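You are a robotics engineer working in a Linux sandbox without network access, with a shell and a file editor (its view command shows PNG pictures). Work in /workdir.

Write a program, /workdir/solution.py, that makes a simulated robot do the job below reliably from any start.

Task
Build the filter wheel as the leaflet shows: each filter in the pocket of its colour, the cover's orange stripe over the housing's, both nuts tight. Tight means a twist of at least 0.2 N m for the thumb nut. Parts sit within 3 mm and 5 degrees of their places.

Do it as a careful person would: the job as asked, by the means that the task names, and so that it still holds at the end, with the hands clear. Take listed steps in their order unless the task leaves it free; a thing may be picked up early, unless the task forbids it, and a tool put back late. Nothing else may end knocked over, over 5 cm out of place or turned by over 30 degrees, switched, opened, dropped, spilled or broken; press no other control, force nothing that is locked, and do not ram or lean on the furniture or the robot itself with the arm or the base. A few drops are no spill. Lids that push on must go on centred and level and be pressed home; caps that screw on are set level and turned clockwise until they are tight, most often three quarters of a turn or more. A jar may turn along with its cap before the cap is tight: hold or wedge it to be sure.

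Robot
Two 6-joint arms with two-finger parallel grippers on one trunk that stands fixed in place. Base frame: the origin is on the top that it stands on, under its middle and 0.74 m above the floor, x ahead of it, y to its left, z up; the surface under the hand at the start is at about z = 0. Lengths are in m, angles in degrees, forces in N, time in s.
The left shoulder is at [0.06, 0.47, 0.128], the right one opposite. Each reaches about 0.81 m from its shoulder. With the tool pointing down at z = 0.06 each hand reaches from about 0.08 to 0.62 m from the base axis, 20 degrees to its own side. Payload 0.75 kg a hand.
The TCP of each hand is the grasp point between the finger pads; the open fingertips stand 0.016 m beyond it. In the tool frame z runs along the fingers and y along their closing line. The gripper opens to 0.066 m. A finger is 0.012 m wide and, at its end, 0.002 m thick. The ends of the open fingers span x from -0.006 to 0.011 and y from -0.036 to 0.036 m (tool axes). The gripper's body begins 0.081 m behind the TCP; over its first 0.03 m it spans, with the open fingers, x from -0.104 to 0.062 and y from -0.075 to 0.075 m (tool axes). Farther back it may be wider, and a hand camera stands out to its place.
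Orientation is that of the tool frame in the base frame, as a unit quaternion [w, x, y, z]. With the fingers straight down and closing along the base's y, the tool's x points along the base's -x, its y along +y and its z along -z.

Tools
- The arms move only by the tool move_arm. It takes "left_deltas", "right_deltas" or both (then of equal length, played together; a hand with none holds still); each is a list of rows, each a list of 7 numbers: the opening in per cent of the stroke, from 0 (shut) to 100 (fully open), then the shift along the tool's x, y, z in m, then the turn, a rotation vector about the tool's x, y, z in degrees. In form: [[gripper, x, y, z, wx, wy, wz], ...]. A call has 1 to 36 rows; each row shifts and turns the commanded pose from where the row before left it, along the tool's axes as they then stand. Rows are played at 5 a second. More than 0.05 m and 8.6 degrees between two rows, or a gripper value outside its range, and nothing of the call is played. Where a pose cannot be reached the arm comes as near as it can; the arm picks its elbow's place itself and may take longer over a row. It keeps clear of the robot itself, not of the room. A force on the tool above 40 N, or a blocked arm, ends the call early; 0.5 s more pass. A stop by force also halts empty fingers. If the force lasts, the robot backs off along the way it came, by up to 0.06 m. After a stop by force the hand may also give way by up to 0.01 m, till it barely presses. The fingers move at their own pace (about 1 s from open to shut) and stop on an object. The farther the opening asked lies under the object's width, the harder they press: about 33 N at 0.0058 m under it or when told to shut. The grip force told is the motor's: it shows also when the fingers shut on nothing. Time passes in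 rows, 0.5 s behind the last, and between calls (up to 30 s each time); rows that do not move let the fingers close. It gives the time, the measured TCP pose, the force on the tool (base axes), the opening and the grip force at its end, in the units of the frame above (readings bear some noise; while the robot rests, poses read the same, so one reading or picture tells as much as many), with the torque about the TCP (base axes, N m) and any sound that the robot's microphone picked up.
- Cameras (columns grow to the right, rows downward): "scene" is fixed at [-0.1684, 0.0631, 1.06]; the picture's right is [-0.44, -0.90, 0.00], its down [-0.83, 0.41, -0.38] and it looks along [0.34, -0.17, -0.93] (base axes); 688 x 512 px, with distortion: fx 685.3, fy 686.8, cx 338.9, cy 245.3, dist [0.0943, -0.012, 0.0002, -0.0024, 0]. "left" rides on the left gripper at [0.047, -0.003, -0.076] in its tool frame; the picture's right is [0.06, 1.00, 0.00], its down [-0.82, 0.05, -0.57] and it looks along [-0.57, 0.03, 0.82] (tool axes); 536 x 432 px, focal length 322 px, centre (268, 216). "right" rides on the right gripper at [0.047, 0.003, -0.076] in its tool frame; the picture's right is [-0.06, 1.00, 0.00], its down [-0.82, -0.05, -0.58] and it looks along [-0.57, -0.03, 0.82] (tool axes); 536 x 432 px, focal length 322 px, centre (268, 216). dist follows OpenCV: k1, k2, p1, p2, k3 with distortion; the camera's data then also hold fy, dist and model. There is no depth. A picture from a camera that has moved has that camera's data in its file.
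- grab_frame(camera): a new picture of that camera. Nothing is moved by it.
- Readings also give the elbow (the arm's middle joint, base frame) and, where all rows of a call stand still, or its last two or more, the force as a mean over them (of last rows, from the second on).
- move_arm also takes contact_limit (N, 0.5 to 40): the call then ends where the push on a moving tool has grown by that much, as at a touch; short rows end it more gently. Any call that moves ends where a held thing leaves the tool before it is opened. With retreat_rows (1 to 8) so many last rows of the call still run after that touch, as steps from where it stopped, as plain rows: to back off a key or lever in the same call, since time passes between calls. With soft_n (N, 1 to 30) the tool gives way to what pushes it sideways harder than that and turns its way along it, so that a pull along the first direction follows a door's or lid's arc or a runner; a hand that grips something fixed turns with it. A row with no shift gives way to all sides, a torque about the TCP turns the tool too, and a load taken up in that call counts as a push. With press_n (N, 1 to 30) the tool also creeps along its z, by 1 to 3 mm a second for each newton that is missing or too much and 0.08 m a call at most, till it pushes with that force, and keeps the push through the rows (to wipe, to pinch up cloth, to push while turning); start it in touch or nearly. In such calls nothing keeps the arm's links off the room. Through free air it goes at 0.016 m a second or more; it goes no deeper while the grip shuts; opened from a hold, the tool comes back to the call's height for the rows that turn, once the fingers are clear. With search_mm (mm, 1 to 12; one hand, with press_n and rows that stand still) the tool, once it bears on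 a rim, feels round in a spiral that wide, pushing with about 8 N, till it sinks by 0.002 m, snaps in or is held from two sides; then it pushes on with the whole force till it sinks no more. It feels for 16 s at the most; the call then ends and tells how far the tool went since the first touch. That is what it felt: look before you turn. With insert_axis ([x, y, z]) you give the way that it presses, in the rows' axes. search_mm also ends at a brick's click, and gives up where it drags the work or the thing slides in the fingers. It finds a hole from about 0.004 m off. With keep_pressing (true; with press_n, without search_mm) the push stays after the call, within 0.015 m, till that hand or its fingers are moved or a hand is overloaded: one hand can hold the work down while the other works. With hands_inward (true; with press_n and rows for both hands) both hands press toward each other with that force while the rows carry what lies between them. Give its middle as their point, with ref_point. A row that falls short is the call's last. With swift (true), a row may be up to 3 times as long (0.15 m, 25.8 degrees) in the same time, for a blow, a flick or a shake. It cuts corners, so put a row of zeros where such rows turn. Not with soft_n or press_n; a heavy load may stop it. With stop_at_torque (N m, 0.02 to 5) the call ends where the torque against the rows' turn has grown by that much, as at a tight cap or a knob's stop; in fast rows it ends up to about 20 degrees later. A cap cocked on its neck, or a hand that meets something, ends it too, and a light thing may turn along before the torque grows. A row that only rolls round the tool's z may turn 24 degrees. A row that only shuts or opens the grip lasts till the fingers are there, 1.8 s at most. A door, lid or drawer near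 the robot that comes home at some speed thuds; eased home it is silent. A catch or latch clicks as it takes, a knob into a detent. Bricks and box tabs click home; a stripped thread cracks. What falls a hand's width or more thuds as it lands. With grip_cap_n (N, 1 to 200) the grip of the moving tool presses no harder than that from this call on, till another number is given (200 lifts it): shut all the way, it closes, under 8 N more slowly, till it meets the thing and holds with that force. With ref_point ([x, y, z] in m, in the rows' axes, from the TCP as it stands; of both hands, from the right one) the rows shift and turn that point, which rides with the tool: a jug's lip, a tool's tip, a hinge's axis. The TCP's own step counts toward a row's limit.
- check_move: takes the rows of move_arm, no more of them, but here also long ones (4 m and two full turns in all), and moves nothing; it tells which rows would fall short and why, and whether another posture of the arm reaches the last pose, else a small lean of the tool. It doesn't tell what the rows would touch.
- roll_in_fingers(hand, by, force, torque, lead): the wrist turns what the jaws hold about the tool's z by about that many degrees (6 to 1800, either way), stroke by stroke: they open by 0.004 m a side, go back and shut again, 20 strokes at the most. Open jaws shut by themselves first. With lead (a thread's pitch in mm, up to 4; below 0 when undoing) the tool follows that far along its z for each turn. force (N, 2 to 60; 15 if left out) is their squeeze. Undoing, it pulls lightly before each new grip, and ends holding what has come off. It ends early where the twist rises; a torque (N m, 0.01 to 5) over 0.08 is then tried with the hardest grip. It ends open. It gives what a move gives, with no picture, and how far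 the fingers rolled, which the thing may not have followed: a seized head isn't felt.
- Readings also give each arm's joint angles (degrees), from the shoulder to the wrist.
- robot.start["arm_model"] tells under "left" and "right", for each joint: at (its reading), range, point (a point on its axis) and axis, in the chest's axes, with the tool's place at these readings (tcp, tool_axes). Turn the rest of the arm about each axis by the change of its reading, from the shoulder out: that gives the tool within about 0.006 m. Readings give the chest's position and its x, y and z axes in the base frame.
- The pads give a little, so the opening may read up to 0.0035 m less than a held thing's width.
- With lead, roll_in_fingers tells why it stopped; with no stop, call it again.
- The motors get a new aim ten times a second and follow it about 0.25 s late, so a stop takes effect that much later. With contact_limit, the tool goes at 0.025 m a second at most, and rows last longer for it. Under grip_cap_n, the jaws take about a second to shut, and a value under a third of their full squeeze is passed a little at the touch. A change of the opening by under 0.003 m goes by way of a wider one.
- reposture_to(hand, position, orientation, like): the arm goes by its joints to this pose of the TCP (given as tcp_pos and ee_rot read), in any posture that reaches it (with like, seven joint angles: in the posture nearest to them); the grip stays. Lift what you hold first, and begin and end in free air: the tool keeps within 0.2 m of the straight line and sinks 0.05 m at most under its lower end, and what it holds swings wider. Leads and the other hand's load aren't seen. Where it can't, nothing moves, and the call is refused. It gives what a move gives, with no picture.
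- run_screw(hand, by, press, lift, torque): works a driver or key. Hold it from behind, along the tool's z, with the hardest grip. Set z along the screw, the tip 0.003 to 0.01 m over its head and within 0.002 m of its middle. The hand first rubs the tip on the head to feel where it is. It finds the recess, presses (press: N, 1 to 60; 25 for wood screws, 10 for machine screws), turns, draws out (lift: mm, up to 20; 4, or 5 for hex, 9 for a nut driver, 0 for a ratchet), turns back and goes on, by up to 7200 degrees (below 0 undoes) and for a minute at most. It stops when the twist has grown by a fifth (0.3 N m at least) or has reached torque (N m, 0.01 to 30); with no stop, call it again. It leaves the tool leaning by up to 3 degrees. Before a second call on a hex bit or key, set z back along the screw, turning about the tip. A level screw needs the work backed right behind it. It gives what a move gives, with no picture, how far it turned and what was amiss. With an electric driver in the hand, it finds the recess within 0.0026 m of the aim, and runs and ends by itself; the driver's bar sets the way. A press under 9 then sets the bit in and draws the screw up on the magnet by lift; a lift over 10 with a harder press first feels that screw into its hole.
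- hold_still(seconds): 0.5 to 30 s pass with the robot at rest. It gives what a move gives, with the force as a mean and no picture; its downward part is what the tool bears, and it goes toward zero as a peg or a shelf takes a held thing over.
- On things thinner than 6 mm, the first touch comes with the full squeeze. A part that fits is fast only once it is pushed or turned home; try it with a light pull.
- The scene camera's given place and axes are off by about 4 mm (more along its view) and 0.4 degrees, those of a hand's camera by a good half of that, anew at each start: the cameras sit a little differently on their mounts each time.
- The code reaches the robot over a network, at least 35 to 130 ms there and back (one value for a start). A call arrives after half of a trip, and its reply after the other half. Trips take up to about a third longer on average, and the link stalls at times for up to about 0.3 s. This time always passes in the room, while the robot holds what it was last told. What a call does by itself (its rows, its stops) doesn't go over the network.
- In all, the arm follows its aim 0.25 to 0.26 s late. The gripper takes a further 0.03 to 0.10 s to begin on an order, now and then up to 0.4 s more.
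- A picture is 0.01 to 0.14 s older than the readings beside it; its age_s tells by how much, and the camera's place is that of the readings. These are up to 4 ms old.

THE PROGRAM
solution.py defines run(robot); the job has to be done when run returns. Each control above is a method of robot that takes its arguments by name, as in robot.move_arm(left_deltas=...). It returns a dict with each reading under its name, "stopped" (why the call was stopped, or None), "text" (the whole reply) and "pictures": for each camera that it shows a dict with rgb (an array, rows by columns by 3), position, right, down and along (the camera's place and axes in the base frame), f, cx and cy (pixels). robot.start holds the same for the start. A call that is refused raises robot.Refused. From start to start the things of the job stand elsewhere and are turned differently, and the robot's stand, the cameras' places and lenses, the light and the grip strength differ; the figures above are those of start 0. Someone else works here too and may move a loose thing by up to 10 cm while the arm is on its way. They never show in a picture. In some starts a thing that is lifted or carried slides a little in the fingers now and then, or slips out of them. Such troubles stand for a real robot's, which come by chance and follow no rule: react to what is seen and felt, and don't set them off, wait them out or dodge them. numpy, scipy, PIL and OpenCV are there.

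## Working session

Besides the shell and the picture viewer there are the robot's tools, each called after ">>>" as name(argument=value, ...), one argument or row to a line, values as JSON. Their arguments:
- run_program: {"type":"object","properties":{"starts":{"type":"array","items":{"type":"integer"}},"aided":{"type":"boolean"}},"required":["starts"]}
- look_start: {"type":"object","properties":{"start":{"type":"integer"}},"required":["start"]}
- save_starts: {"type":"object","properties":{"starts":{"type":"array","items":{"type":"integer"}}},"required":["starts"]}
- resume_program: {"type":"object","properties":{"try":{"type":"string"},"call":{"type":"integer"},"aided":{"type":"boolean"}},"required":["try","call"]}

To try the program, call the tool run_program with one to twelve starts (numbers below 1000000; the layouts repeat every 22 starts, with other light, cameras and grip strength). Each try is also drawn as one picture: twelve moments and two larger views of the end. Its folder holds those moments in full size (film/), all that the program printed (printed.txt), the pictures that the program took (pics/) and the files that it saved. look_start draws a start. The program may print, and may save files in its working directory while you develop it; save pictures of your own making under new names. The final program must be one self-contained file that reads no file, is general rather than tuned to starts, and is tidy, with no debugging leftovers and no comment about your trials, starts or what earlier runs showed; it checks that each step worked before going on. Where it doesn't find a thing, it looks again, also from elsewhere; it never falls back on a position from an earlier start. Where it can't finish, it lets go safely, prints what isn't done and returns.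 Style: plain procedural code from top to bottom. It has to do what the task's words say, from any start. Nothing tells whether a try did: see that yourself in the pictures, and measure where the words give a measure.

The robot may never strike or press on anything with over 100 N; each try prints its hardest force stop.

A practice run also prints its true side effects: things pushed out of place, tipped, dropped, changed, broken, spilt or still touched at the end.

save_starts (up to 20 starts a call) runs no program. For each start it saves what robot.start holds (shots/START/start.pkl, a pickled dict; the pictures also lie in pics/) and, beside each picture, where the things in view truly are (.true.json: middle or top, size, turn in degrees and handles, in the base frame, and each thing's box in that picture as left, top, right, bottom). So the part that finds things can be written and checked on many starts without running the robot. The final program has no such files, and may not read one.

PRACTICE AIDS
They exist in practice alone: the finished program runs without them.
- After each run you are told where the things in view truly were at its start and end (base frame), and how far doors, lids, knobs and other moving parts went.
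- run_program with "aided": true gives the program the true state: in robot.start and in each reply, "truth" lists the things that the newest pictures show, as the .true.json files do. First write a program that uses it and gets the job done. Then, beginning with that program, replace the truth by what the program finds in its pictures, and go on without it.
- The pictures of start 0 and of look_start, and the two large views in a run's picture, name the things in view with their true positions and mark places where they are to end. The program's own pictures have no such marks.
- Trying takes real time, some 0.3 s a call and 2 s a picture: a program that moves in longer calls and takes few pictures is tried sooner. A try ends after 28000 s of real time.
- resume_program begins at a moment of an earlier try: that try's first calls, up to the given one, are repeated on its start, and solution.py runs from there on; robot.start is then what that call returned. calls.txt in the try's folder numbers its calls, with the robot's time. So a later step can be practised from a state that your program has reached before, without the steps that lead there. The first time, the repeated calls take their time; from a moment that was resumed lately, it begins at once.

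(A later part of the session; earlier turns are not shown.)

```bash
cd /workdir && sed -n 560,1030p solution.py
```

```text
                      line((inner, -end, z), (inner, end, z), (1, 0, 0), step, 24), *ends])


def pocket_place(colour):
    return POCKET_CIRCLE * np.cos(POCKETS[colour] * DEG), POCKET_CIRCLE * np.sin(POCKETS[colour] * DEG)


def shell_outline(eye):
    """What shows of the housing whatever is in it."""
    foot = near_side(square_outline(HOUSING_HALF, 0), eye)
    studs = [flanks(x, y, HOUSING_TOP + 7, STUD_TOP - 4, 3.04, eye, -BRIGHTER, 8) for x, y in STUDS]
    return np.vstack([far_side(square_outline(HOUSING_HALF, HOUSING_TOP), eye), foot[np.abs(foot[:, 0]) > 16],
                      far_side(circle(0, 0, HOUSING_TOP, BORE, BRIGHTER, 90), eye, 20),
                      stripe_outline(HOUSING_TOP), *studs])


def seen_in_bore(outline, eye):
    return outline[np.linalg.norm(sight_at(outline, eye, HOUSING_TOP), axis=1) < BORE - 1]


def housing_outline(eye):
    inside = np.vstack([far_side(circle(0, 0, 10, 62.7, -BRIGHTER, 90), eye, 20),
                        far_side(circle(0, 0, WASHER_TOP, 15.5, -BRIGHTER, 40), eye),
                        near_side(circle(0, 0, 10, 15.5, -BRIGHTER, 40), eye)])
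    return np.vstack([shell_outline(eye), seen_in_bore(inside, eye)])


def disc_outline(eye):
    rings = [circle(*pocket_place(colour), DISC_TOP, radius, sign * TINTS[colour], 28)
             for colour in POCKETS for radius, sign in ((18.0, -1), (15.37, 1))]
    face = not_behind(np.vstack(rings + [circle(0, 0, DISC_TOP, 60.2, ANY_STEP, 60)]), eye, 0, 0, DISC_TOP, 22, 16)
    return np.vstack([face, circle(0, 0, 21.8, 15, ANY_STEP, 30), circle(0, 0, 21.8, 4.25, BRIGHTER, 12),
                      circle(-9.5, 0, 21.8, 2.44, BRIGHTER, 10)])


def knob_outline(eye, radius, low, top, tint):
    rim = circle(0, 0, top, radius, -tint, 60)
    near = near_side(rim, eye)
    near[:, 9:] = ANY_STEP
    return np.vstack([far_side(rim, eye), near, near_side(circle(0, 0, low, radius, -tint, 60), eye),
                      flanks(0, 0, low + 1, top - 1, radius, eye, -tint, 6)])


def filter_outline(eye, colour):
    return np.vstack([knob_outline(eye, 13.6, 5.4, 17, TINTS[colour]), circle(0, 0, 17, 11.57, BRIGHTER, 50)])


def seated_filter_outline(eye, colour):
    """A filter in its pocket shows little but its top."""
    return np.vstack([circle(0, 0, 17, 13.6, ANY_STEP, 40), circle(0, 0, 17, 11.57, BRIGHTER, 50),
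                      flanks(0, 0, 9, 16, 13.6, eye, -TINTS[colour], 5)])


def nut_outline(eye):
    return np.vstack([knob_outline(eye, 12.56, 5.9, 15, TINTS["nut"]), circle(0, 0, 15, 3.34, BRIGHTER, 16)])


def tipped(quarters):
    """The pose of a nut tipped by so many quarter turns, in a level frame on the table under its knurl."""
    return pose(turn_by((0, quarters * np.pi / 2, 0)), UP * KNURL[quarters]) @ level(0, 0, -KNURL[0])


def quarters_tipped(place):
    return int(round(np.arccos(np.clip(place[2, 2], -1, 1)) / (np.pi / 2)))


def fallen_nut_outline(eye, quarters):
    """The knurl and the collar of a tipped nut, less what either hides."""
    eye, bodies, edges = apply(inverse(tipped(quarters)), eye), ((12.56, 5.9, 15), (7.9, 0, 5.9)), []
    for radius, low, top in bodies:
        edges.append(flanks(0, 0, low + 1, top - 1, radius, eye, -TINTS["nut"], 6))
        for z in (low, top):
            edges.append(circle(0, 0, z, radius, -TINTS["nut"], int(5 * radius)))
            edges[-1][:, 8] = np.sign(z - KNURL[0])
    edges = np.vstack(edges)
    sight = (edges[:, :3] + 0.3 * edges[:, 6:9])[:, None] + np.outer(np.arange(-30, 30), eye / np.linalg.norm(eye))
    across, along = np.hypot(sight[..., 0], sight[..., 1]), sight[..., 2]
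    blocked = np.any([(across < radius) & (along > low) & (along < top) for radius, low, top in bodies], 0)
    edges[blocked.any(1), 9:] = ANY_STEP
    hole = [circle(0, 0, 0, 3.85, BRIGHTER, 24)] if eye[2] < -60 else []
    return moved(np.vstack([edges[~blocked[:, 30:].any(1)], *hole]), tipped(quarters))


def cover_outline(eye):
    bushings = [circle(x, y, PLATE_TOP, radius, sign * BRIGHTER, 14)
                for x, y in STUDS for radius, sign in ((8.37, 1), (4.65, -1))]
    plate = np.vstack([stripe_outline(PLATE_TOP), *bushings])
    rim, bore = circle(PORT, 0, 21.1, 17.8, ANY_STEP, 50), circle(PORT, 0, 21.1, 12.64, ANY_STEP, 40)
    return np.vstack([not_behind(plate, eye, PORT, 0, PLATE_TOP, 21, 18.5), near_side(rim, eye), bore,
                      far_side(circle(PORT, 0, 21.1, 17.8, BRIGHTER, 50), eye),
                      near_side(circle(PORT, 0, PLATE_TOP, 17.8, BRIGHTER, 50), eye),
                      flanks(PORT, 0, PLATE_TOP, 21, 17.8, eye, BRIGHTER, 6)])


def kind_of(name):
    return "filter" if name in POCKETS else name


def is_round(name):
    """Filters and nuts are small and look the same from all sides."""
    return kind_of(name) in ("filter", "nut")


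def model_of(name):
    if name in POCKETS:
        return lambda eye: filter_outline(eye, name)
    return {"housing": housing_outline, "disc": disc_outline, "cover": cover_outline, "nut": nut_outline}[name]


def finger_corners(opening, side):
    """Both ends of a fingertip, and a point up each of the finger's two edges, in the tool frame."""
    half = opening / 2
    return np.array([[8.75, half + 0.4, 16.6], [-1.2, half, 15.6], [15.9, half + 15.8, -19.1],
                     [-21, half + 5.4, -39.1]]) * (1, side, 1)


def fingers_outline(opening):
    edges = []
    for side in (-1, 1):
        front, back, up_front, up_back = finger_corners(opening, side)
        edges += [line(front, back, (0, -side, 0), BRIGHTER, 10, 0.15),
                  line(front, up_front, (1, 0, 0), BRIGHTER, 16, 0.04),
                  line(back, up_back, (0, -side, 0), BRIGHTER, 24, 0.04)]
    return np.vstack(edges)


# ---------------------------------------------------------------- looking with the hand cameras

def nominal_mount(hand):
    side = SIDE[hand]
    axes = np.array([[0.0583 * side, 0.9983, 0], [-0.8177, 0.0478 * side, -0.5736], [-0.5726, 0.0335 * side, 0.8192]])
    return pose(nearest_turn(axes.T), (47, -3 * side, -76))


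def take_picture(camera):
    return job.robot.grab_frame(camera=camera)["pictures"][camera]


def fit_fingers(hand):
    """Fits the fingers of the open hand in its camera's picture. Gives the tool's pose as the camera sees it."""
    view, nominal = make_view(take_picture(hand), np.eye(4)), inverse(nominal_mount(hand))
    fits = [fit(view, nominal @ level(x, y), lambda eye: fingers_outline(read_opening(hand)), (2, 3, 0.23, 0.23),
                nominal, (16, 10, 5, 3, 2)) for x in (-3, 0, 3) for y in (-4, -2, 0, 2, 4)]
    return max(fits, key=lambda found: found.share)


def find_mount(hand):
    """Measures where the camera sits on the hand, over another background if the fingers show poorly."""
    park(hand)
    best = fit_fingers(hand)
    for x, y in ((280, 330), (220, 300), (380, 380)):
        if best.share < 0.88:
            travel(hand, pointing_down((x, y * SIDE[hand], 150), 0))
            best = max(best, fit_fingers(hand), key=lambda found: found.share)
    if best.share < 0.6:
        raise Stuck(f"the {hand} camera doesn't show the fingers")
    job.arms[hand].mount = inverse(best.pose)


def look(hand):
    """A new picture of the hand's camera, with the fingers blanked out."""
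    tool = tool_pose(hand)
    view = make_view(take_picture(hand), tool @ job.arms[hand].mount)
    for side in (-1, 1):
        front, back, up_front, up_back = project(view, apply(tool, finger_corners(read_opening(hand), side)))
        knuckle = front + (up_front - front) * min(1, 55 / max(up_front[1] - front[1], 1))
        root, outside = back + 20 * (up_back - back), 268 + 900 * side
        blank_out(view, [front, back, knuckle, root])
        blank_out(view, [knuckle, root, (outside, knuckle[1] - 35), (outside, 900)])
    return view


def learn_offsets(hand, found):
    """Refines the arm's joint offsets and the housing's place from a fit of the housing: a Kalman update."""
    tool, jacobian = forward(hand, read_angles(hand) + offsets(hand))
    seen, known, first = found.pose, housing_pose(), 6 * HANDS.index(hand)
    miss = np.r_[known[:3, 3] - seen[:3, 3], turn_vector(known[:3, :3] @ seen[:3, :3].T)]
    slopes = np.zeros((6, 15))
    slopes[:, first:first + 6] = jacobian
    slopes[:3, first:first + 6] += np.cross(jacobian[3:].T, seen[:3, 3] - tool[:3, 3]).T
    slopes[[0, 1, 5], [12, 13, 14]] = -1
    turn = np.kron(np.eye(2), seen[:3, :3])
    noise = 9 * turn @ found.covariance @ turn.T + np.diag([0.6] * 3 + [0.2 * DEG] * 3) ** 2
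    job.doubt += np.diag([0.03 * DEG] * 12 + [0, 0, 0]) ** 2
    gain = job.doubt @ slopes.T @ np.linalg.inv(slopes @ job.doubt @ slopes.T + noise)
    job.errors += gain @ miss
    job.doubt -= gain @ slopes @ job.doubt


def housing_pose():
    x, y, yaw = job.errors[12:]
    return level(x, y, 0, yaw)


# ---------------------------------------------------------------- finding parts anywhere in a picture

CELL, MAP_HEIGHT = 1.5, 11.0
GROUND = np.dstack(np.mgrid[-60:600:CELL, -579:579:CELL])


def top_view(view):
    """The picture as a map of the table, in colours relative to the table's grey."""
    points = np.dstack([GROUND, np.full(GROUND.shape[:2], MAP_HEIGHT)])
    pixels, sight = np.float32(project(view, points)), points - view.camera[:3, 3]
    slant = np.hypot(sight[..., 0], sight[..., 1]) / -sight[..., 2]
    shown = (cv2.remap(view.free, pixels, None, cv2.INTER_NEAREST) > 0) & (slant < 2.6)
    image = cv2.remap(view.image, pixels, None, cv2.INTER_LINEAR, borderMode=cv2.BORDER_REPLICATE)
    samples = np.vstack([image[shown & (GROUND[..., 0] < 450)][::7], view.image[0, :1]])
    grey = np.maximum(np.median(samples[samples[:, 1] >= 0.7 * np.percentile(samples[:, 1], 90)], 0), 1)
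    image = np.float32(np.where(shown[..., None], image / grey, 1))
    hue, saturation, value = cv2.split(cv2.cvtColor(image, cv2.COLOR_RGB2HSV))
    rough = cv2.morphologyEx(value, cv2.MORPH_GRADIENT, round_kernel(3)) > 0.2
    return SimpleNamespace(shown=shown, slant=slant, grey=grey, hue=hue, saturation=saturation * (value > 0.15),
                           value=value, rough=rough)


def round_kernel(radius, hole=-1):
    steps = np.arange(-13, 14) * CELL
    distance = np.hypot(*np.meshgrid(steps, steps))
    return np.uint8((distance <= radius) & (distance > hole))


def has_hue(top, name, tolerance):
    return np.abs((top.hue - HUES[name] + 180) % 360 - 180) < tolerance


def patches(top, name, width):
    """The patches of this colour that are at least that wide, each as the cells it covers."""
    mask = np.uint8(has_hue(top, name, 11 if HUES[name] < 90 else 22) & (top.saturation > 0.27))
    for outline in cv2.findContours(mask, cv2.RETR_EXTERNAL, cv2.CHAIN_APPROX_SIMPLE)[0]:
        if cv2.contourArea(outline) * CELL ** 2 < 1500:
            cv2.drawContours(mask, [outline], 0, 1, -1)
    count, labels = cv2.connectedComponents(cv2.morphologyEx(mask, cv2.MORPH_OPEN, round_kernel(width / 2)))
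    return [np.nonzero(labels == index) for index in range(1, count)]


def on_leaflet(top, place):
    """Tells a drawing from a part: it lies far back, with print all round it."""
    distance = np.hypot(GROUND[..., 0] - place[0], GROUND[..., 1] - place[1])
    around = top.shown & (distance > 28) & (distance < 58)
    return place[0] > 430 and top.rough[around].sum() >= 0.105 * around.sum()


def brightness(view, top, points):
    """The brightness at those of the points that show, relative to the table's."""
    pixels = project(view, points)
    u, v = np.round(pixels[is_free(view, pixels)]).astype(int).T
    return (view.image[v, u] / top.grey).mean(1) if len(u) > len(pixels) / 3 else np.ones(1)


def ring_points(x, y, z, radius, count=24):
    return circle(x, y, z, radius, ANY_STEP, count)[:, :3]


def spot_knobs(view, top, name):
    """The filters of this colour, or the nuts, the likeliest first.

    A nut differs from the yellow filter by its dark hole. Once only nuts are left, one on its rim counts too.
    """
    found = []
    for cells in patches(top, name, 10):
        place = GROUND[cells].mean(0)
        size = len(cells[0]) * CELL ** 2 / (560 + 270 * top.slant[cells].mean())
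        any_pose = set(job.wanted) == {"nut"} and apart(level(*place), housing_pose()) > 95
        smallest = 0.3 if any_pose else 0.6
        if not smallest < size < 1.5 or np.median(top.saturation[cells]) < 0.35 or on_leaflet(top, place):
            continue
        if name in ("yellow", "nut") and not any_pose:
            middles = place + np.mgrid[-3:4:1.5, -3:4:1.5].reshape(2, -1).T
            hole = min(brightness(view, top, ring_points(x, y, 15, 1.2, 6)).mean() for x, y in middles)
            if (hole < 0.72 * np.median(brightness(view, top, ring_points(*place, 15, 8)))) != (name == "nut"):
                continue
        found.append((abs(size - 1.05), level(*place)))
    return [place for _, place in sorted(found, key=lambda entry: entry[0])]


def spot_disc(top):
    """Searches all places and turns for the five coloured rings."""
    ring, inside = (np.float32(kernel) / kernel.sum() for kernel in (round_kernel(19, 14.5), round_kernel(11)))
    answers = {}
    for colour in POCKETS:
        strength = np.float32(np.minimum(top.saturation / 0.3, 1) * has_hue(top, colour, 18))
        answers[colour] = np.sqrt(np.maximum(cv2.filter2D(strength, -1, ring - inside), 0))
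    best_score, found = 2.1, []
    for yaw in np.arange(0, 360, 4) * DEG:
        score = 0
        for colour in POCKETS:
            shift = apply(level(0, 0, 0, yaw), (*pocket_place(colour), 0))[:2] / CELL
            score = score + np.roll(answers[colour], -np.round(shift).astype(int), (0, 1))
        if score.max() > best_score:
            best_score, found = score.max(), [level(*GROUND[np.unravel_index(score.argmax(), score.shape)], 0, yaw)]
    return found


def beside_stripe(view, points, height):
    """The two poses of a square whose orange stripe, at that height, covers these points of the map."""
    eye, across = view.camera[:3, 3], np.linalg.eigh(np.cov(points.T))[1][:, 0]
    middle = eye[:2] + (points.mean(0) - eye[:2]) * (eye[2] - height) / (eye[2] - MAP_HEIGHT)
    return [level(*middle + 71.8 * inward, 0, np.arctan2(inward[1], inward[0])) for inward in (across, -across)]


def spot_striped(view, top, name):
    """Finds the housing by the dark bore beside its stripe, and the cover by its dark port."""
    best_count, found = 0, []
    for cells in patches(top, "stripe", 3):
        points = GROUND[cells]
        if not 60 < np.linalg.norm(np.ptp(points, axis=0)) < 135 or points[:, 0].mean() > 500:
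            continue
        bore = ring_points(0, 0, HOUSING_TOP, 58)
        guesses = [frame for frame in beside_stripe(view, points, HOUSING_TOP)
                   if np.percentile(brightness(view, top, apply(frame, bore)), (20, 85)) @ (2, 1) < 1.15]
        if name == "cover":
            port = ring_points(PORT, 0, 18, 14.5)
            guesses = [frame for frame in beside_stripe(view, points, PLATE_TOP) if not guesses and frame[0, 3] < 500
                       and np.median(brightness(view, top, apply(frame, port))) < 0.45]
        for frame in guesses:
            fitted = fit(view, frame, model_of(name), (5, 0.5, 0.3, 3), reaches=(5, 3, 2))
            if fitted.count > best_count and fitted.share > 0.4:
                best_count, found = fitted.count, [level(*fitted.pose[:2, 3], 0, yaw_of(fitted.pose))]
    return found


def spot(view, top, name):
    if name == "disc":
        return spot_disc(top)
    if name in ("housing", "cover"):
        return spot_striped(view, top, name)
    return spot_knobs(view, top, name)[:2 if name == "nut" else 1]


# ---------------------------------------------------------------- keeping track of the parts
# job.loose and job.built list the parts that lie about and those that are in place, as (name, pose).

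def places_of(name):
    return [place for other, place in job.loose if other == name]


def forget(name, place):
    job.loose = [(other, where) for other, where in job.loose
                 if other != name or name == "nut" and apart(where, place) > 30]


def remember(name, place):
    forget(name, place)
    job.loose.append((name, place))


def hide_built_nuts(view):
    for name, place in job.built:
        if name == "nut":
            blank_out(view, project(view, apply(place, hull_of(name))), 8)


def survey(view):
    """Notes all the parts that the picture shows and that are still needed."""
    hide_built_nuts(view)
    top = top_view(view)
    for name in dict.fromkeys(job.wanted):
        for place in spot(view, top, name):
            remember(name, place)


def scene_view():
    view = make_view(take_picture("scene"))
    view.camera = job.scene_shift @ view.camera
    return view


def search(name):
    """Looks for a part that isn't known: with the scene camera, then with the hands from many places."""
    if len(places_of(name)) < job.wanted.count(name):
        for hand in HANDS:
            park(hand)
        survey(scene_view())
    for height, swing in ((260, 0), (200, 35)):
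        for hand in HANDS:
            for x, y, yaw in LOOKOUTS:
                if places_of(name):
                    return
                job.arms[hand].opening = STROKE
                travel(hand, pointing_down((x, y * SIDE[hand], height), (yaw - swing) * SIDE[hand] * DEG))
                survey(look(hand))
    if not places_of(name):
        raise Stuck(f"the {title_of(name)} is nowhere to be seen")


def title_of(name):
    return f"{name} filter" if name in POCKETS else name


def best_fit(view, name, guesses, leeway):
    """The best fit of the part from any of these guesses, or None if none suits the picture."""
    model, yaws = model_of(name), (0,) if is_round(name) else (-6, -3, 0, 3, 6)
    fits = [fit(view, start, model, leeway, guess)
            for guess in guesses for start in (guess, shift_to_edges(view, guess, model, 44, yaws))]
    best = max(fits, key=lambda found: found.count * found.share)
    return best if best.share > 0.45 and best.count > 45 else None


def fit_part(view, name, guesses, leeway):
    """Like best_fit, but a small part shows its tilt poorly: it keeps that of the guess unless it plainly can't."""
    steady = best_fit(view, name, guesses, (leeway, 3, 0.4, 4)) if is_round(name) else None
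    if steady and steady.share > 0.75:
        return steady
    tilted = best_fit(view, name, guesses, (leeway, leeway, 3.5, 4))
    return tilted if tilted and (not steady or tilted.share > steady.share + 0.2) else steady


def fit_fallen(view, guesses):
    """The best fit of a nut that lies on its rim or on its head, or None if neither suits the picture."""
    fits = []
    for quarters, yaws in ((1, range(0, 360, 15)), (2, (0,))):
        model = partial(fallen_nut_outline, quarters=quarters)
        for guess in guesses:
            start = shift_to_edges(view, guess, model, 44, yaws)
            fits.append(fit(view, start, model, (10, 3, 0.4, 10), level(*guess[:3, 3], yaw_of(start))))
            fits[-1].pose = fits[-1].pose @ tipped(quarters)
    best = max(fits, key=lambda found: found.share)
    return best if best.share > 0.55 and best.count > 70 else None


def locate(hand, name, place):
    """Measures a part that should lie below the hand, though it may have been moved. Gives the fit or None."""
    view = look(hand)
    hide_built_nuts(view)
    guesses = [place]
    spotted = sorted(spot(view, top_view(view), name), key=lambda where: apart(where, place))
    for where in spotted[:1]:
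        sight = view.camera[:3, 3] - where[:3, 3]
        heights = (0, 16, 32) if name != "housing" and apart(where, housing_pose()) < 115 else (0,)
        guesses += [pose(where[:3, :3], where[:3, 3] + sight * height / sight[2]) for height in heights]
    upright = fit_part(view, name, guesses, 10)
    fallen = fit_fallen(view, guesses) if name == "nut" else None
    return fallen if fallen and (not upright or fallen.share > upright.share - 0.25) else upright


def view_housing(hand, back, height, yaw):
    """Takes the open hand to where it looks at the housing from that side."""
    turn = yaw * SIDE[hand] * DEG
    place = apply(housing_pose() @ level(0, 0, 0, turn), (-back, 0, height))
    job.arms[hand].opening = STROKE
    travel(hand, pointing_down(pulled_in(hand, place, 12), turn))


def calibrate(hand):
    """Shows the housing to the hand from several sides, to learn the offsets of the arm's joints."""
    good = 0
    for back, height, yaw in CALIBRATION_VIEWS:
        for rise, swing in ((0, 0), (30, 20)):
            view_housing(hand, back, height + rise, yaw - swing)
            found = locate(hand, "housing", housing_pose())
            if found:
                learn_offsets(hand, found)
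                good += 1
                break
    if good < 2:
        raise Stuck(f"the {hand} hand cannot make out the housing")


# ---------------------------------------------------------------- choosing a grip

def hull_of(name):
    """Points round the foot and the top of a part, in its own frame."""
    x, radius, top, _ = GRIPS[kind_of(name)]
    if name == "cover":
        return np.vstack([square_outline(HOUSING_HALF, PLATE_TOP)[:, :3], ring_points(x, 0, top, radius)])
    outer = OUTER_RADIUS[kind_of(name)]
    foot = [ring_points(0, 0, z, outer, 40) for z in (0, DISC_TOP)]
    return np.vstack([*foot, ring_points(x, 0, top, radius)])
```

```bash
cd /workdir && sed -n 1030,1544p solution.py
```

```text
def obstacles(place):
    """Points on the edges of all that stands on the table, but for the loose part at this place."""
    housing = [square_outline(HOUSING_HALF, HOUSING_TOP)[:, :3], ring_points(0, 0, HOUSING_TOP, BORE, 60)]
    housing += [ring_points(x, y, STUD_TOP, 3, 4) for x, y in STUDS] + [ring_points(0, y, 6, 12) for y in (-90, 90)]
    points = [apply(housing_pose(), np.vstack(housing))] + [ring_points(0, 0, z, radius) for z, radius in POST]
    points += [ring_points(*arm.shoulder[:2], z, radius, 60) for arm in job.arms.values() for z, radius in ARM_FOOT]
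    points += [apply(where, hull_of(name)) for name, where in job.loose + job.built if where is not place]
    return np.vstack(points)


def room_for_hand(grasp, opening, points):
    """How far the open hand, and the camera's line of sight to the fingertips, keep from the points."""
    x, y, z = apply(inverse(grasp), points).T
    rise = np.clip(FINGERTIP - z, 0, 110)
    back = np.where(rise > 90, 108, 2 + 0.36 * rise)
    gaps = [x - 16 - 0.5 * rise, -x - back, np.abs(y) - opening / 2 - 2 - 0.45 * rise, 4 * (z - FINGERTIP)]
    return np.max(gaps, 0).min()


def wide_opening(name):
    return 2 * GRIPS[kind_of(name)][1] + 15


def grasp_pose(name, place, yaw, lean):
    """The tool's pose for taking the part. A nut is held on the wrist's axis, all else mid-pad."""
    x, _, _, tips = GRIPS[kind_of(name)]
    tip_to_tool = pose(place=(0 if name == "nut" else -2.5, 0, -FINGERTIP))
    return pointing_down(apply(place, (x, 0, tips)), yaw) @ nudge((0, 0, 0, 0, lean, 0)) @ tip_to_tool


def turned_to(name, place, yaw):
    """The frame of a round part may be turned to the hand's yaw."""
    return place @ level(0, 0, 0, wrap(yaw - yaw_of(place))) if is_round(name) else place


def possible_grips(name, place, seat):
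    """The ways for one arm to take the part from its place to the seat, each with its cost."""
    kind, points, grips = kind_of(name), obstacles(place), []
    turns = {"filter": (0, 15, -15, 30, -30), "nut": (0, 45, -45, 90, -90, 180)}.get(kind, (0,))
    for lean in (0, 8, -8, 15, -15, 21):
        for yaw in np.arange(0, 360, 10) * DEG:
            lying = turned_to(name, place, yaw)
            grasp = grasp_pose(name, lying, yaw, lean * DEG)
            cost = 2 * abs(lean) + 4 * max(0, 12 - room_for_hand(grasp, wide_opening(name), points))
            cost += sum(20 * max(0, np.cos(yaw - failed)) ** 3 for failed in job.failed_yaws)
            if kind == "cover":
                cost += 35 * (1 + np.cos(yaw - yaw_of(place)))  # keeps the stripe in the camera's view
            for hand in HANDS:
                ways = []
                for turn in turns:
                    aimed = seat @ level(0, 0, 0, turn * DEG)
                    release = aimed @ inverse(lying) @ grasp
                    total = cost + abs(turn) / 15 + strain(hand, raised(grasp, 60)) + strain(hand, raised(release, 40))
                    ways.append(SimpleNamespace(cost=total, hand=hand, yaw=yaw, lean=lean * DEG, place=place,
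                                                seat=aimed, grasp=grasp, release=release))
                grips.append(min(ways, key=lambda way: way.cost))
    return [grip for grip in grips if grip.cost < np.inf]


def knurl_grasp(below, quarters, flip, lean):
    """The tool's pose for holding a tipped nut across its knurl, from the level frame below the nut."""
    middle = pointing_down(below[:3, 3] + UP * max(KNURL[quarters], 8.5), yaw_of(below) + flip * DEG)
    return middle @ nudge((0, 0, 0, 0, lean * DEG, 0)) @ pose(place=(-3.5, 0, 4.5 - FINGERTIP))


def awkwardness(hand, grasp, points):
    return 4 * max(0, 12 - room_for_hand(grasp, wide_opening("nut"), points)) + strain(hand, raised(grasp, 45))


def righting_grips(place):
    """The ways to turn a fallen nut toward upright, each with its cost.

    The hand takes the nut leaning one way and puts it down in the open leaning the other way.
    Where it has no room to lean, it only carries the nut there.
    """
    quarters, points, grips = quarters_tipped(place), obstacles(place), []
    x, y, z = apply(place, UP * KNURL[0])
    yaws = [yaw_of(place)] if quarters == 1 else np.arange(0, 360, 30) * DEG
    for hand, (flip, before, after) in product(HANDS, RIGHTING_LEANS):
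        ways = []
        for (far, aside), yaw in product(CLEARINGS, range(0, 360, 45)):
            seat = level(far, aside * SIDE[hand], 0, yaw * DEG)
            release = knurl_grasp(seat, quarters - (before != after), flip, after)
            cost = awkwardness(hand, release, points) + min(awkwardness(hand, knurl_grasp(seat, 1, 0, 40), points), 50)
            ways.append((cost + 30 * (before == after), seat, release))
        cost, seat, release = min(ways, key=lambda way: way[0])
        for yaw in yaws:
            grasp = knurl_grasp(level(x, y, COVER_NUT * (z > 28), yaw), quarters, flip, before)
            grips.append(SimpleNamespace(cost=cost + awkwardness(hand, grasp, points), hand=hand, yaw=yaw, lean=before,
                                         place=place, seat=seat, grasp=grasp, release=release))
    return [grip for grip in grips if grip.cost < np.inf]


def choose_grip(grips):
    """The cheapest of these grips that the arm can reach, or None. One that it can't counts against its like."""
    for _ in range(min(len(grips), 60)):
        grip = min(grips, key=lambda each: each.cost)
        if within_reach(grip.hand, grip.grasp) and within_reach(grip.hand, grip.release):
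            return grip
        grips = [each for each in grips if each is not grip]
        for each in grips:
            if each.hand == grip.hand and each.place is grip.place and each.lean == grip.lean:
                each.cost += 15 * max(0, np.cos(each.yaw - grip.yaw)) ** 8
    return None


def free_spot(name, place):
    """The best free spot on the table that both arms reach."""
    points, best_room, best = obstacles(place), -np.inf, None
    for x in range(110, 400, 15):
        for y in range(-120, 121, 15):
            where = level(x, y, 0, yaw_of(place))
            above = raised(grasp_pose(name, where, 0, 0), 75)
            room = np.linalg.norm(points[:, :2] - (x, y), axis=1).min() - OUTER_RADIUS[kind_of(name)]
            room = min(room, 45) - abs(y) / 30 - x / 60 - min(100, max(strain(hand, above) for hand in HANDS) ** 2)
            if room > best_room and apart(where, housing_pose()) > 100:
                best_room, best = room, where
    return best if best_room > 5 else None


def plan_move(name, seat, handover_cost):
    """The best grip for taking a part of this name to the seat, or else to where the other arm can fetch it."""
    places = [place for place in places_of(name) if apart(place, seat) < 30] or places_of(name)
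    grips = [grip for place in places for grip in possible_grips(name, place, seat)]
    for place in places if all(grip.cost > handover_cost for grip in grips) else ():
        halfway = free_spot(name, place)
        for grip in possible_grips(name, place, halfway) if halfway is not None else ():
            grip.cost += handover_cost
            grips.append(grip)
    return choose_grip(grips)


# ---------------------------------------------------------------- picking and placing
# An arm's load has the part's name, the place it was taken from, its pose in the tool frame at first
# and now, and whether the last picture showed it sitting properly in the fingers.

def holds(hand, name):
    width = 2 * GRIPS[kind_of(name)][1]
    return width - 7 < read_opening(hand) < width + 3


def lift_clear(hand, height=60):
    shift_up(hand, height, 10)


def let_go(hand, name):
    set_opening(hand, wide_opening(name))
    job.arms[hand].load = None
    lift_clear(hand)


def stand_up(place):
    """Turns a fallen nut a quarter toward upright. How it then lies is for the next look to tell."""
    grip = choose_grip(righting_grips(place))
    forget("nut", place)
    job.failed_yaws = []
    if grip is None:
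        return
    hand = grip.hand
    job.arms[hand].opening = wide_opening("nut")
    if travel(hand, raised(grip.grasp, 45)) and descend(hand, grip.grasp, 25, 1.2) < 4:
        set_opening(hand, 0)
        lift_clear(hand, 50)
    if holds(hand, "nut"):
        travel(hand, raised(grip.release, 45))
        settle(hand, raised(grip.release, 25), 1.5)
        shift_up(hand, grip.release[2, 3] - 1 - tool_pose(hand)[2, 3], 3, contact_limit=15)
        remember("nut", grip.seat)
    let_go(hand, "nut")


def approach(name, grip):
    """Brings the open hand right over the part. Gives the part's pose, or None if the grip doesn't suit it."""
    hand, place = grip.hand, grip.place
    job.arms[hand].opening = wide_opening(name) if place[2, 3] > 8 else STROKE
    job.failed_yaws.append(grip.yaw)
    if not travel(hand, raised(grip.grasp, 65)):
        return None
    found = locate(hand, name, place)
    forget(name, place)
    if not found:
        return None
    remember(name, found.pose)
    if quarters_tipped(found.pose):
        stand_up(found.pose)
        return None
    lying = turned_to(name, found.pose, grip.yaw)
    job.arms[hand].opening = wide_opening(name)
    if apart(lying, place) > 15 or abs(wrap(yaw_of(lying) - yaw_of(turned_to(name, place, grip.yaw)))) > 8 * DEG:
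        job.failed_yaws = []
        return None
    if not settle(hand, raised(grasp_pose(name, lying, grip.yaw, grip.lean), 25), 1.5):
        return None
    found = fit_part(look(hand), name, [lying], 3)
    if not found:
        return None
    remember(name, found.pose)
    return turned_to(name, found.pose, grip.yaw) if apart(found.pose, lying) < 8 else None


def pick_up(name, grip):
    """Takes the part off the table. Tells whether the hand now holds it."""
    hand, lying = grip.hand, approach(name, grip)
    if lying is None:
        return False
    if descend(hand, grasp_pose(name, lying, grip.yaw, grip.lean), 25, 0.9) > 4:
        lift_clear(hand)
        return False
    set_opening(hand, 0)
    forget(name, lying)
    held = inverse(tool_pose(hand)) @ lying
    job.arms[hand].load = SimpleNamespace(name=name, origin=lying, first_pose=held, pose=held, proper=True)
    if holds(hand, name):
        lift_clear(hand, 50)
    if not holds(hand, name):
        let_go(hand, name)
        remember(name, lying)
    return job.arms[hand].load is not None


def fit_load(view, tool, load):
    """Fits the part in the hand. A wide one may have swivelled or sunk between the pads."""
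    found = fit_part(view, load.name, [tool @ load.pose], 3)
    if is_round(load.name) or found and found.share > 0.75:
        return found
    pads = pose(place=(2.5, 0, FINGERTIP - 5))
    slips = [nudge((0, 0, sunk, 0, swivel * DEG, 0)) for swivel in range(-12, 13, 3) for sunk in (0, 3)]
    found = fit_part(view, load.name, [tool @ pads @ slip @ inverse(pads) @ load.pose for slip in slips], 3)
    return found if found and found.share > 0.6 else None


def check_load(hand):
    """Measures how the part sits in the fingers. Gives the picture, or None if the part is gone."""
    load = job.arms[hand].load
    if not holds(hand, load.name):
        return None
    view, tool = look(hand), tool_pose(hand)
    found = fit_load(view, tool, load)
    if found:
        load.pose = inverse(tool) @ found.pose
    cocked = is_round(load.name) and tilt_of(inverse(load.first_pose) @ load.pose) > 4 * DEG
    load.proper = found is not None and not cocked
    blank_out(view, project(view, apply(tool @ load.pose, hull_of(load.name))))
    return view


def disc_in(view):
    """The pose of the disc on its shaft, where it has a little play to turn."""
    disc = job.built[0][1]
    for name, place in job.built[1:]:
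        blank_out(view, project(view, apply(place, hull_of(name)[40:])), 2)
    found = fit(view, disc, disc_outline, (1.0, 1.0, 0.3, 2.5), reaches=(6, 4, 3, 2))
    if found.share < 0.6:
        found = best_fit(view, "disc", [disc], (3, 2, 0.3, 4))
    if found and found.count > 50:
        job.built[0] = "disc", found.pose
    return job.built[0][1]


def pocket_pose(disc, colour):
    """The seat of a filter, turned so that the fingers close along the circle of the pockets."""
    return disc @ level(*pocket_place(colour), SEATS["filter"][0] - SEATS["disc"][0], POCKETS[colour] * DEG)


def set_down(hand, seat):
    """Lines the load up over the seat and lowers it till it bears. Tells whether it went all the way."""
    load, on_table = job.arms[hand].load, seat[2, 3] == 0
    _, gap, slack = SEATS[kind_of(load.name)]
    travel(hand, raised(seat, gap + 20) @ inverse(load.pose), CARRY_HEIGHT + (20 if load.name == "cover" else 0))
    for attempt in range(5):
        if holds(hand, load.name):
            settle(hand, raised(seat, gap) @ inverse(load.pose), 1.2)
        view = check_load(hand)
        if view is None or not (load.proper or on_table):
            return False
        if load.name in POCKETS and not on_table:
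            seat = level(*pocket_pose(disc_in(view), load.name)[:3, 3], yaw_of(seat))
        aside = level(0, 0, 0, attempt * 2 * np.pi / 3)[:2, 0] * (attempt > 1)
        sliding = load.pose[2, 3] > load.first_pose[2, 3] + 2.5  # then it is better set down soon than exactly
        settle(hand, raised(seat, gap) @ level(*aside) @ inverse(load.pose), 1.1 if sliding else 0.6)
        if not holds(hand, load.name):
            return False
        shift_up(hand, seat[2, 3] - 3.5 - (tool_pose(hand) @ load.pose)[2, 3], 3, contact_limit=18)
        if check_load(hand) is None:
            return False
        reached = tool_pose(hand) @ load.pose
        if on_table or load.proper and reached[2, 3] < seat[2, 3] + slack and tilt_of(reached) < 6 * DEG:
            return True
        lift_clear(hand, gap + 20)
    return False


def sits_well(view, name, seat):
    """Looks whether the part lies on its seat. Gives its pose, or None."""
    if name in POCKETS:
        blank = SimpleNamespace(**vars(view))
        blank_out(blank, project(view, apply(seat, hull_of(name)[40:])), 2)
        seat = level(*pocket_pose(disc_in(blank), name)[:3, 3], yaw_of(seat))
        found = fit(view, seat, lambda eye: seated_filter_outline(eye, name), (2, 0.2, 0.3, 1))
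    else:
        found = fit(view, seat, model_of(name), (2, 3, 0.4 if name == "nut" else 2, 3))
    miss = difference(seat, found.pose)
    seen = found.share > 0.4 and found.count > 30
    near = np.linalg.norm(miss[:2]) < 2.5 and abs(miss[2]) < SEATS[kind_of(name)][2] + 1
    return found.pose if seen and near and np.linalg.norm(miss[3:]) < 4.5 * DEG else None


def confirm(hand, name, seat):
    """Makes sure of a part that was just let go, from other sides too if need be. Gives its pose, or None."""
    reached, last = sits_well(look(hand), name, seat), tool_pose(hand)
    for swing in (50, -50):
        if reached is None:
            travel(hand, pointing_down(pulled_in(hand, last[:3, 3], 12), yaw_of(last) + swing * DEG))
            reached = sits_well(look(hand), name, seat)
    return reached


def put_back(hand):
    """Returns the load, if there still is one, to the table."""
    load = job.arms[hand].load
    if holds(hand, load.name):
        place = free_spot(load.name, load.origin) if load.origin[2, 3] > 8 else None
        place = level(*load.origin[:2, 3], 0, yaw_of(load.origin)) if place is None else place
        if set_down(hand, place):
            remember(load.name, place)
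    let_go(hand, load.name)


def install(name, seat):
    """Fetches the part and puts it on the seat, starting over where a step fails."""
    job.failed_yaws, handover_cost, patience = [], 20, 3
    for _ in range(16):
        search(name)
        grip = plan_move(name, seat, handover_cost)
        if grip is None:
            forget(name, places_of(name)[0])
            patience -= 1
        if not patience:
            raise Stuck(f"the {title_of(name)} lies where no hand can take it")
        if grip is None or not pick_up(name, grip):
            continue
        if not set_down(grip.hand, grip.seat):
            put_back(grip.hand)
            continue
        let_go(grip.hand, name)
        reached = confirm(grip.hand, name, grip.seat) if grip.seat[2, 3] > 0 else None
        if reached is not None:
            job.built.append((name, reached))
            job.wanted.remove(name)
            return
        remember(name, grip.seat)
        job.failed_yaws, handover_cost = [], 500
    raise Stuck(f"the {title_of(name)} would not go into its place")


def strays():
    """Looks over the disc from several sides. Gives the colours of the filters that aren't in their pockets."""
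    colours, hand = list(POCKETS), nearest_hand(housing_pose())
    for yaw in (-90, -30, -150, 30):
        if colours:
            view_housing(hand, 30, 100, yaw)
            view, disc = look(hand), job.built[0][1]
            colours = [colour for colour in colours if sits_well(view, colour, pocket_pose(disc, colour)) is None]
    return colours


# ---------------------------------------------------------------- turning the disc and the nuts

def roll(hand, degrees, step, pitch, **options):
    """Turns the tool clockwise and follows a thread of that pitch. Tells whether it went all the way."""
    arm, count = job.arms[hand], int(abs(degrees) / step) + 1
    row = [100 * arm.opening / STROKE, 0, 0, pitch * degrees / count / 360 / 1000, 0, 0, degrees / count]
    job.reply = job.robot.move_arm(**{hand + "_deltas": [row] * count}, **options)
    arm.aim = read_pose(hand) if job.reply["stopped"] else arm.aim @ level(0, 0, pitch * degrees / 360, degrees * DEG)
    return not job.reply["stopped"]


def disc_askew():
    """By how many degrees the disc was last seen turned against the housing."""
    return wrap(yaw_of(job.built[0][1]) - yaw_of(housing_pose())) / DEG


def square_disc():
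    """Reaches in between the filters and turns the disc by its knob to the middle of its play."""
    hand, disc = nearest_hand(housing_pose()), job.built[0][1]
    grasps = [raised(grasp_pose("disc", disc, yaw_of(disc) + turn * DEG, 0), 4) for turn in range(0, 360, 36)]
    grasp = min(grasps, key=lambda each: strain(hand, raised(each, 40)))
    job.arms[hand].opening = KNOB_OPENING
    if travel(hand, raised(grasp, 45)) and descend(hand, grasp, 22, 0.8) < 4:
        set_opening(hand, 0)
        for _ in range(4):
            disc_in(look(hand))
            if abs(disc_askew()) > 0.8:
                roll(hand, disc_askew(), 1.5, 0)
        set_opening(hand, KNOB_OPENING)
    lift_clear(hand)


def regrip(hand, nut):
    """Winds the open hand back over the nut and takes hold of it again. Tells whether it has it."""
    grasp = grasp_pose("nut", nut, bearing(hand, nut[:3, 3]) + STROKE_TURN / 2 * DEG, 0)
    back = STROKE_TURN / 2 - twist(hand, tool_pose(hand)) / DEG
    roll(hand, -back, 22, 0)
    if descend(hand, grasp, 18, 1.0, contact_limit=18) < 7:
        set_opening(hand, 0)
    return holds(hand, "nut")


def count_above(twists, share):
    return sum(each > share * TIGHT for each in twists)


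def wrench(hand):
    """Turns on in small steps, as the fingers slip on the nut and only bite now and then. Gives the twists felt."""
    twists = []
    while len(twists) < 24 and count_above(twists, 1.4) < 2 and twist(hand, tool_pose(hand)) > 8 * DEG - MAX_TWIST:
        roll(hand, 3, 1.5, 0)
        twists.append(job.reply[hand + "_torque"][2] - WRIST_FRICTION)
    return twists


def tighten(stud):
    """Screws the nut on this stud down, stroke by stroke. Tells whether it is down on the cover and tight."""
    hand, height, twists = nearest_hand(stud), SEATS["nut"][0], []
    job.arms[hand].opening = wide_opening("nut")
    travel(hand, raised(grasp_pose("nut", stud, bearing(hand, stud[:3, 3]) + 120 * DEG, 0), 30))
    for _ in range(18):
        if regrip(hand, level(*stud[:2, 3], max(height, COVER_NUT))):
            before = twist(hand, tool_pose(hand))
            if not roll(hand, STROKE_TURN - 30, 10, PITCH, stop_at_torque=0.15):
                twists += wrench(hand)
            height -= PITCH * (before - twist(hand, tool_pose(hand))) / (2 * np.pi)
        set_opening(hand, wide_opening("nut"))
        lift_clear(hand, 32)
        if count_above(twists, 1.4) >= 2 or len(twists) > 40 and count_above(twists, 1.15) >= 5:
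            return height < COVER_NUT + 1.5
    return False


# ---------------------------------------------------------------- the job

def prepare(robot):
    job.robot, job.reply = robot, robot.start
    job.errors, job.scene_shift = np.zeros(15), np.eye(4)
    job.doubt = np.diag(np.r_[np.tile([0.7, 0.7, 0.7, 2, 2, 2], 2) * DEG, 10, 10, 0.5 * DEG]) ** 2
    job.arms = {hand: describe_arm(robot.start, hand) for hand in HANDS}
    job.loose, job.built, job.failed_yaws = [], [], []
    job.wanted = ["housing", "disc", *POCKETS, "cover", "nut", "nut"]


def find_housing():
    for hand in HANDS:
        find_mount(hand)
    search("housing")
    place = places_of("housing")[0]
    job.errors[12:] = *place[:2, 3], yaw_of(place)
    forget("housing", place)
    job.wanted.remove("housing")
    for hand in reversed(HANDS):
        calibrate(hand)
    job.scene_shift = pose(place=housing_pose()[:3, 3] - place[:3, 3])
    job.loose = [(name, job.scene_shift @ where) for name, where in job.loose]


def fill_pockets():
    colours = list(POCKETS)
    for _ in range(3):
        for colour in colours:
            install(colour, pocket_pose(job.built[0][1], colour))
        colours = strays()
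        for _ in range(3):
            if not colours and abs(disc_askew()) > 2:
                square_disc()
                colours = strays()
        if not colours:
            return
        job.wanted = colours + job.wanted
        job.loose += [(name, place) for name, place in job.built if name in colours]
        job.built = [(name, place) for name, place in job.built if name not in colours]
    raise Stuck("the filters don't stay in their pockets")


def build():
    find_housing()
    install("disc", raised(housing_pose(), SEATS["disc"][0]))
    fill_pockets()
    install("cover", raised(housing_pose(), SEATS["cover"][0]))
    tight = []
    for x, y in STUDS:
        stud = housing_pose() @ level(x, y, SEATS["nut"][0], np.arctan2(-y, -x))
        install("nut", stud)
        tight.append(tighten(stud))
    if not all(tight):
        raise Stuck("a nut is not tight on the cover")


def withdraw():
    """Puts down whatever is still held and takes both hands away."""
    for hand in HANDS:
        if job.arms[hand].load:
            put_back(hand)
        if job.arms[hand].opening == 0:
            let_go(hand, "nut")
        park(hand)


def run(robot):
    prepare(robot)
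    try:
        build()
        print("The filter wheel is built.")
    except (Stuck, robot.Refused) as trouble:
        print(f"Not finished: {trouble}. Not yet in place: {', '.join(job.wanted) or 'nothing'}.")
    withdraw()
```

```bash
cd /workdir && cp solution.py solution_035.py && cp -r src src_bak035 && md5sum solution.py
```

```text
d19808ee3dd090bdb5897c0f01056720  solution.py
```

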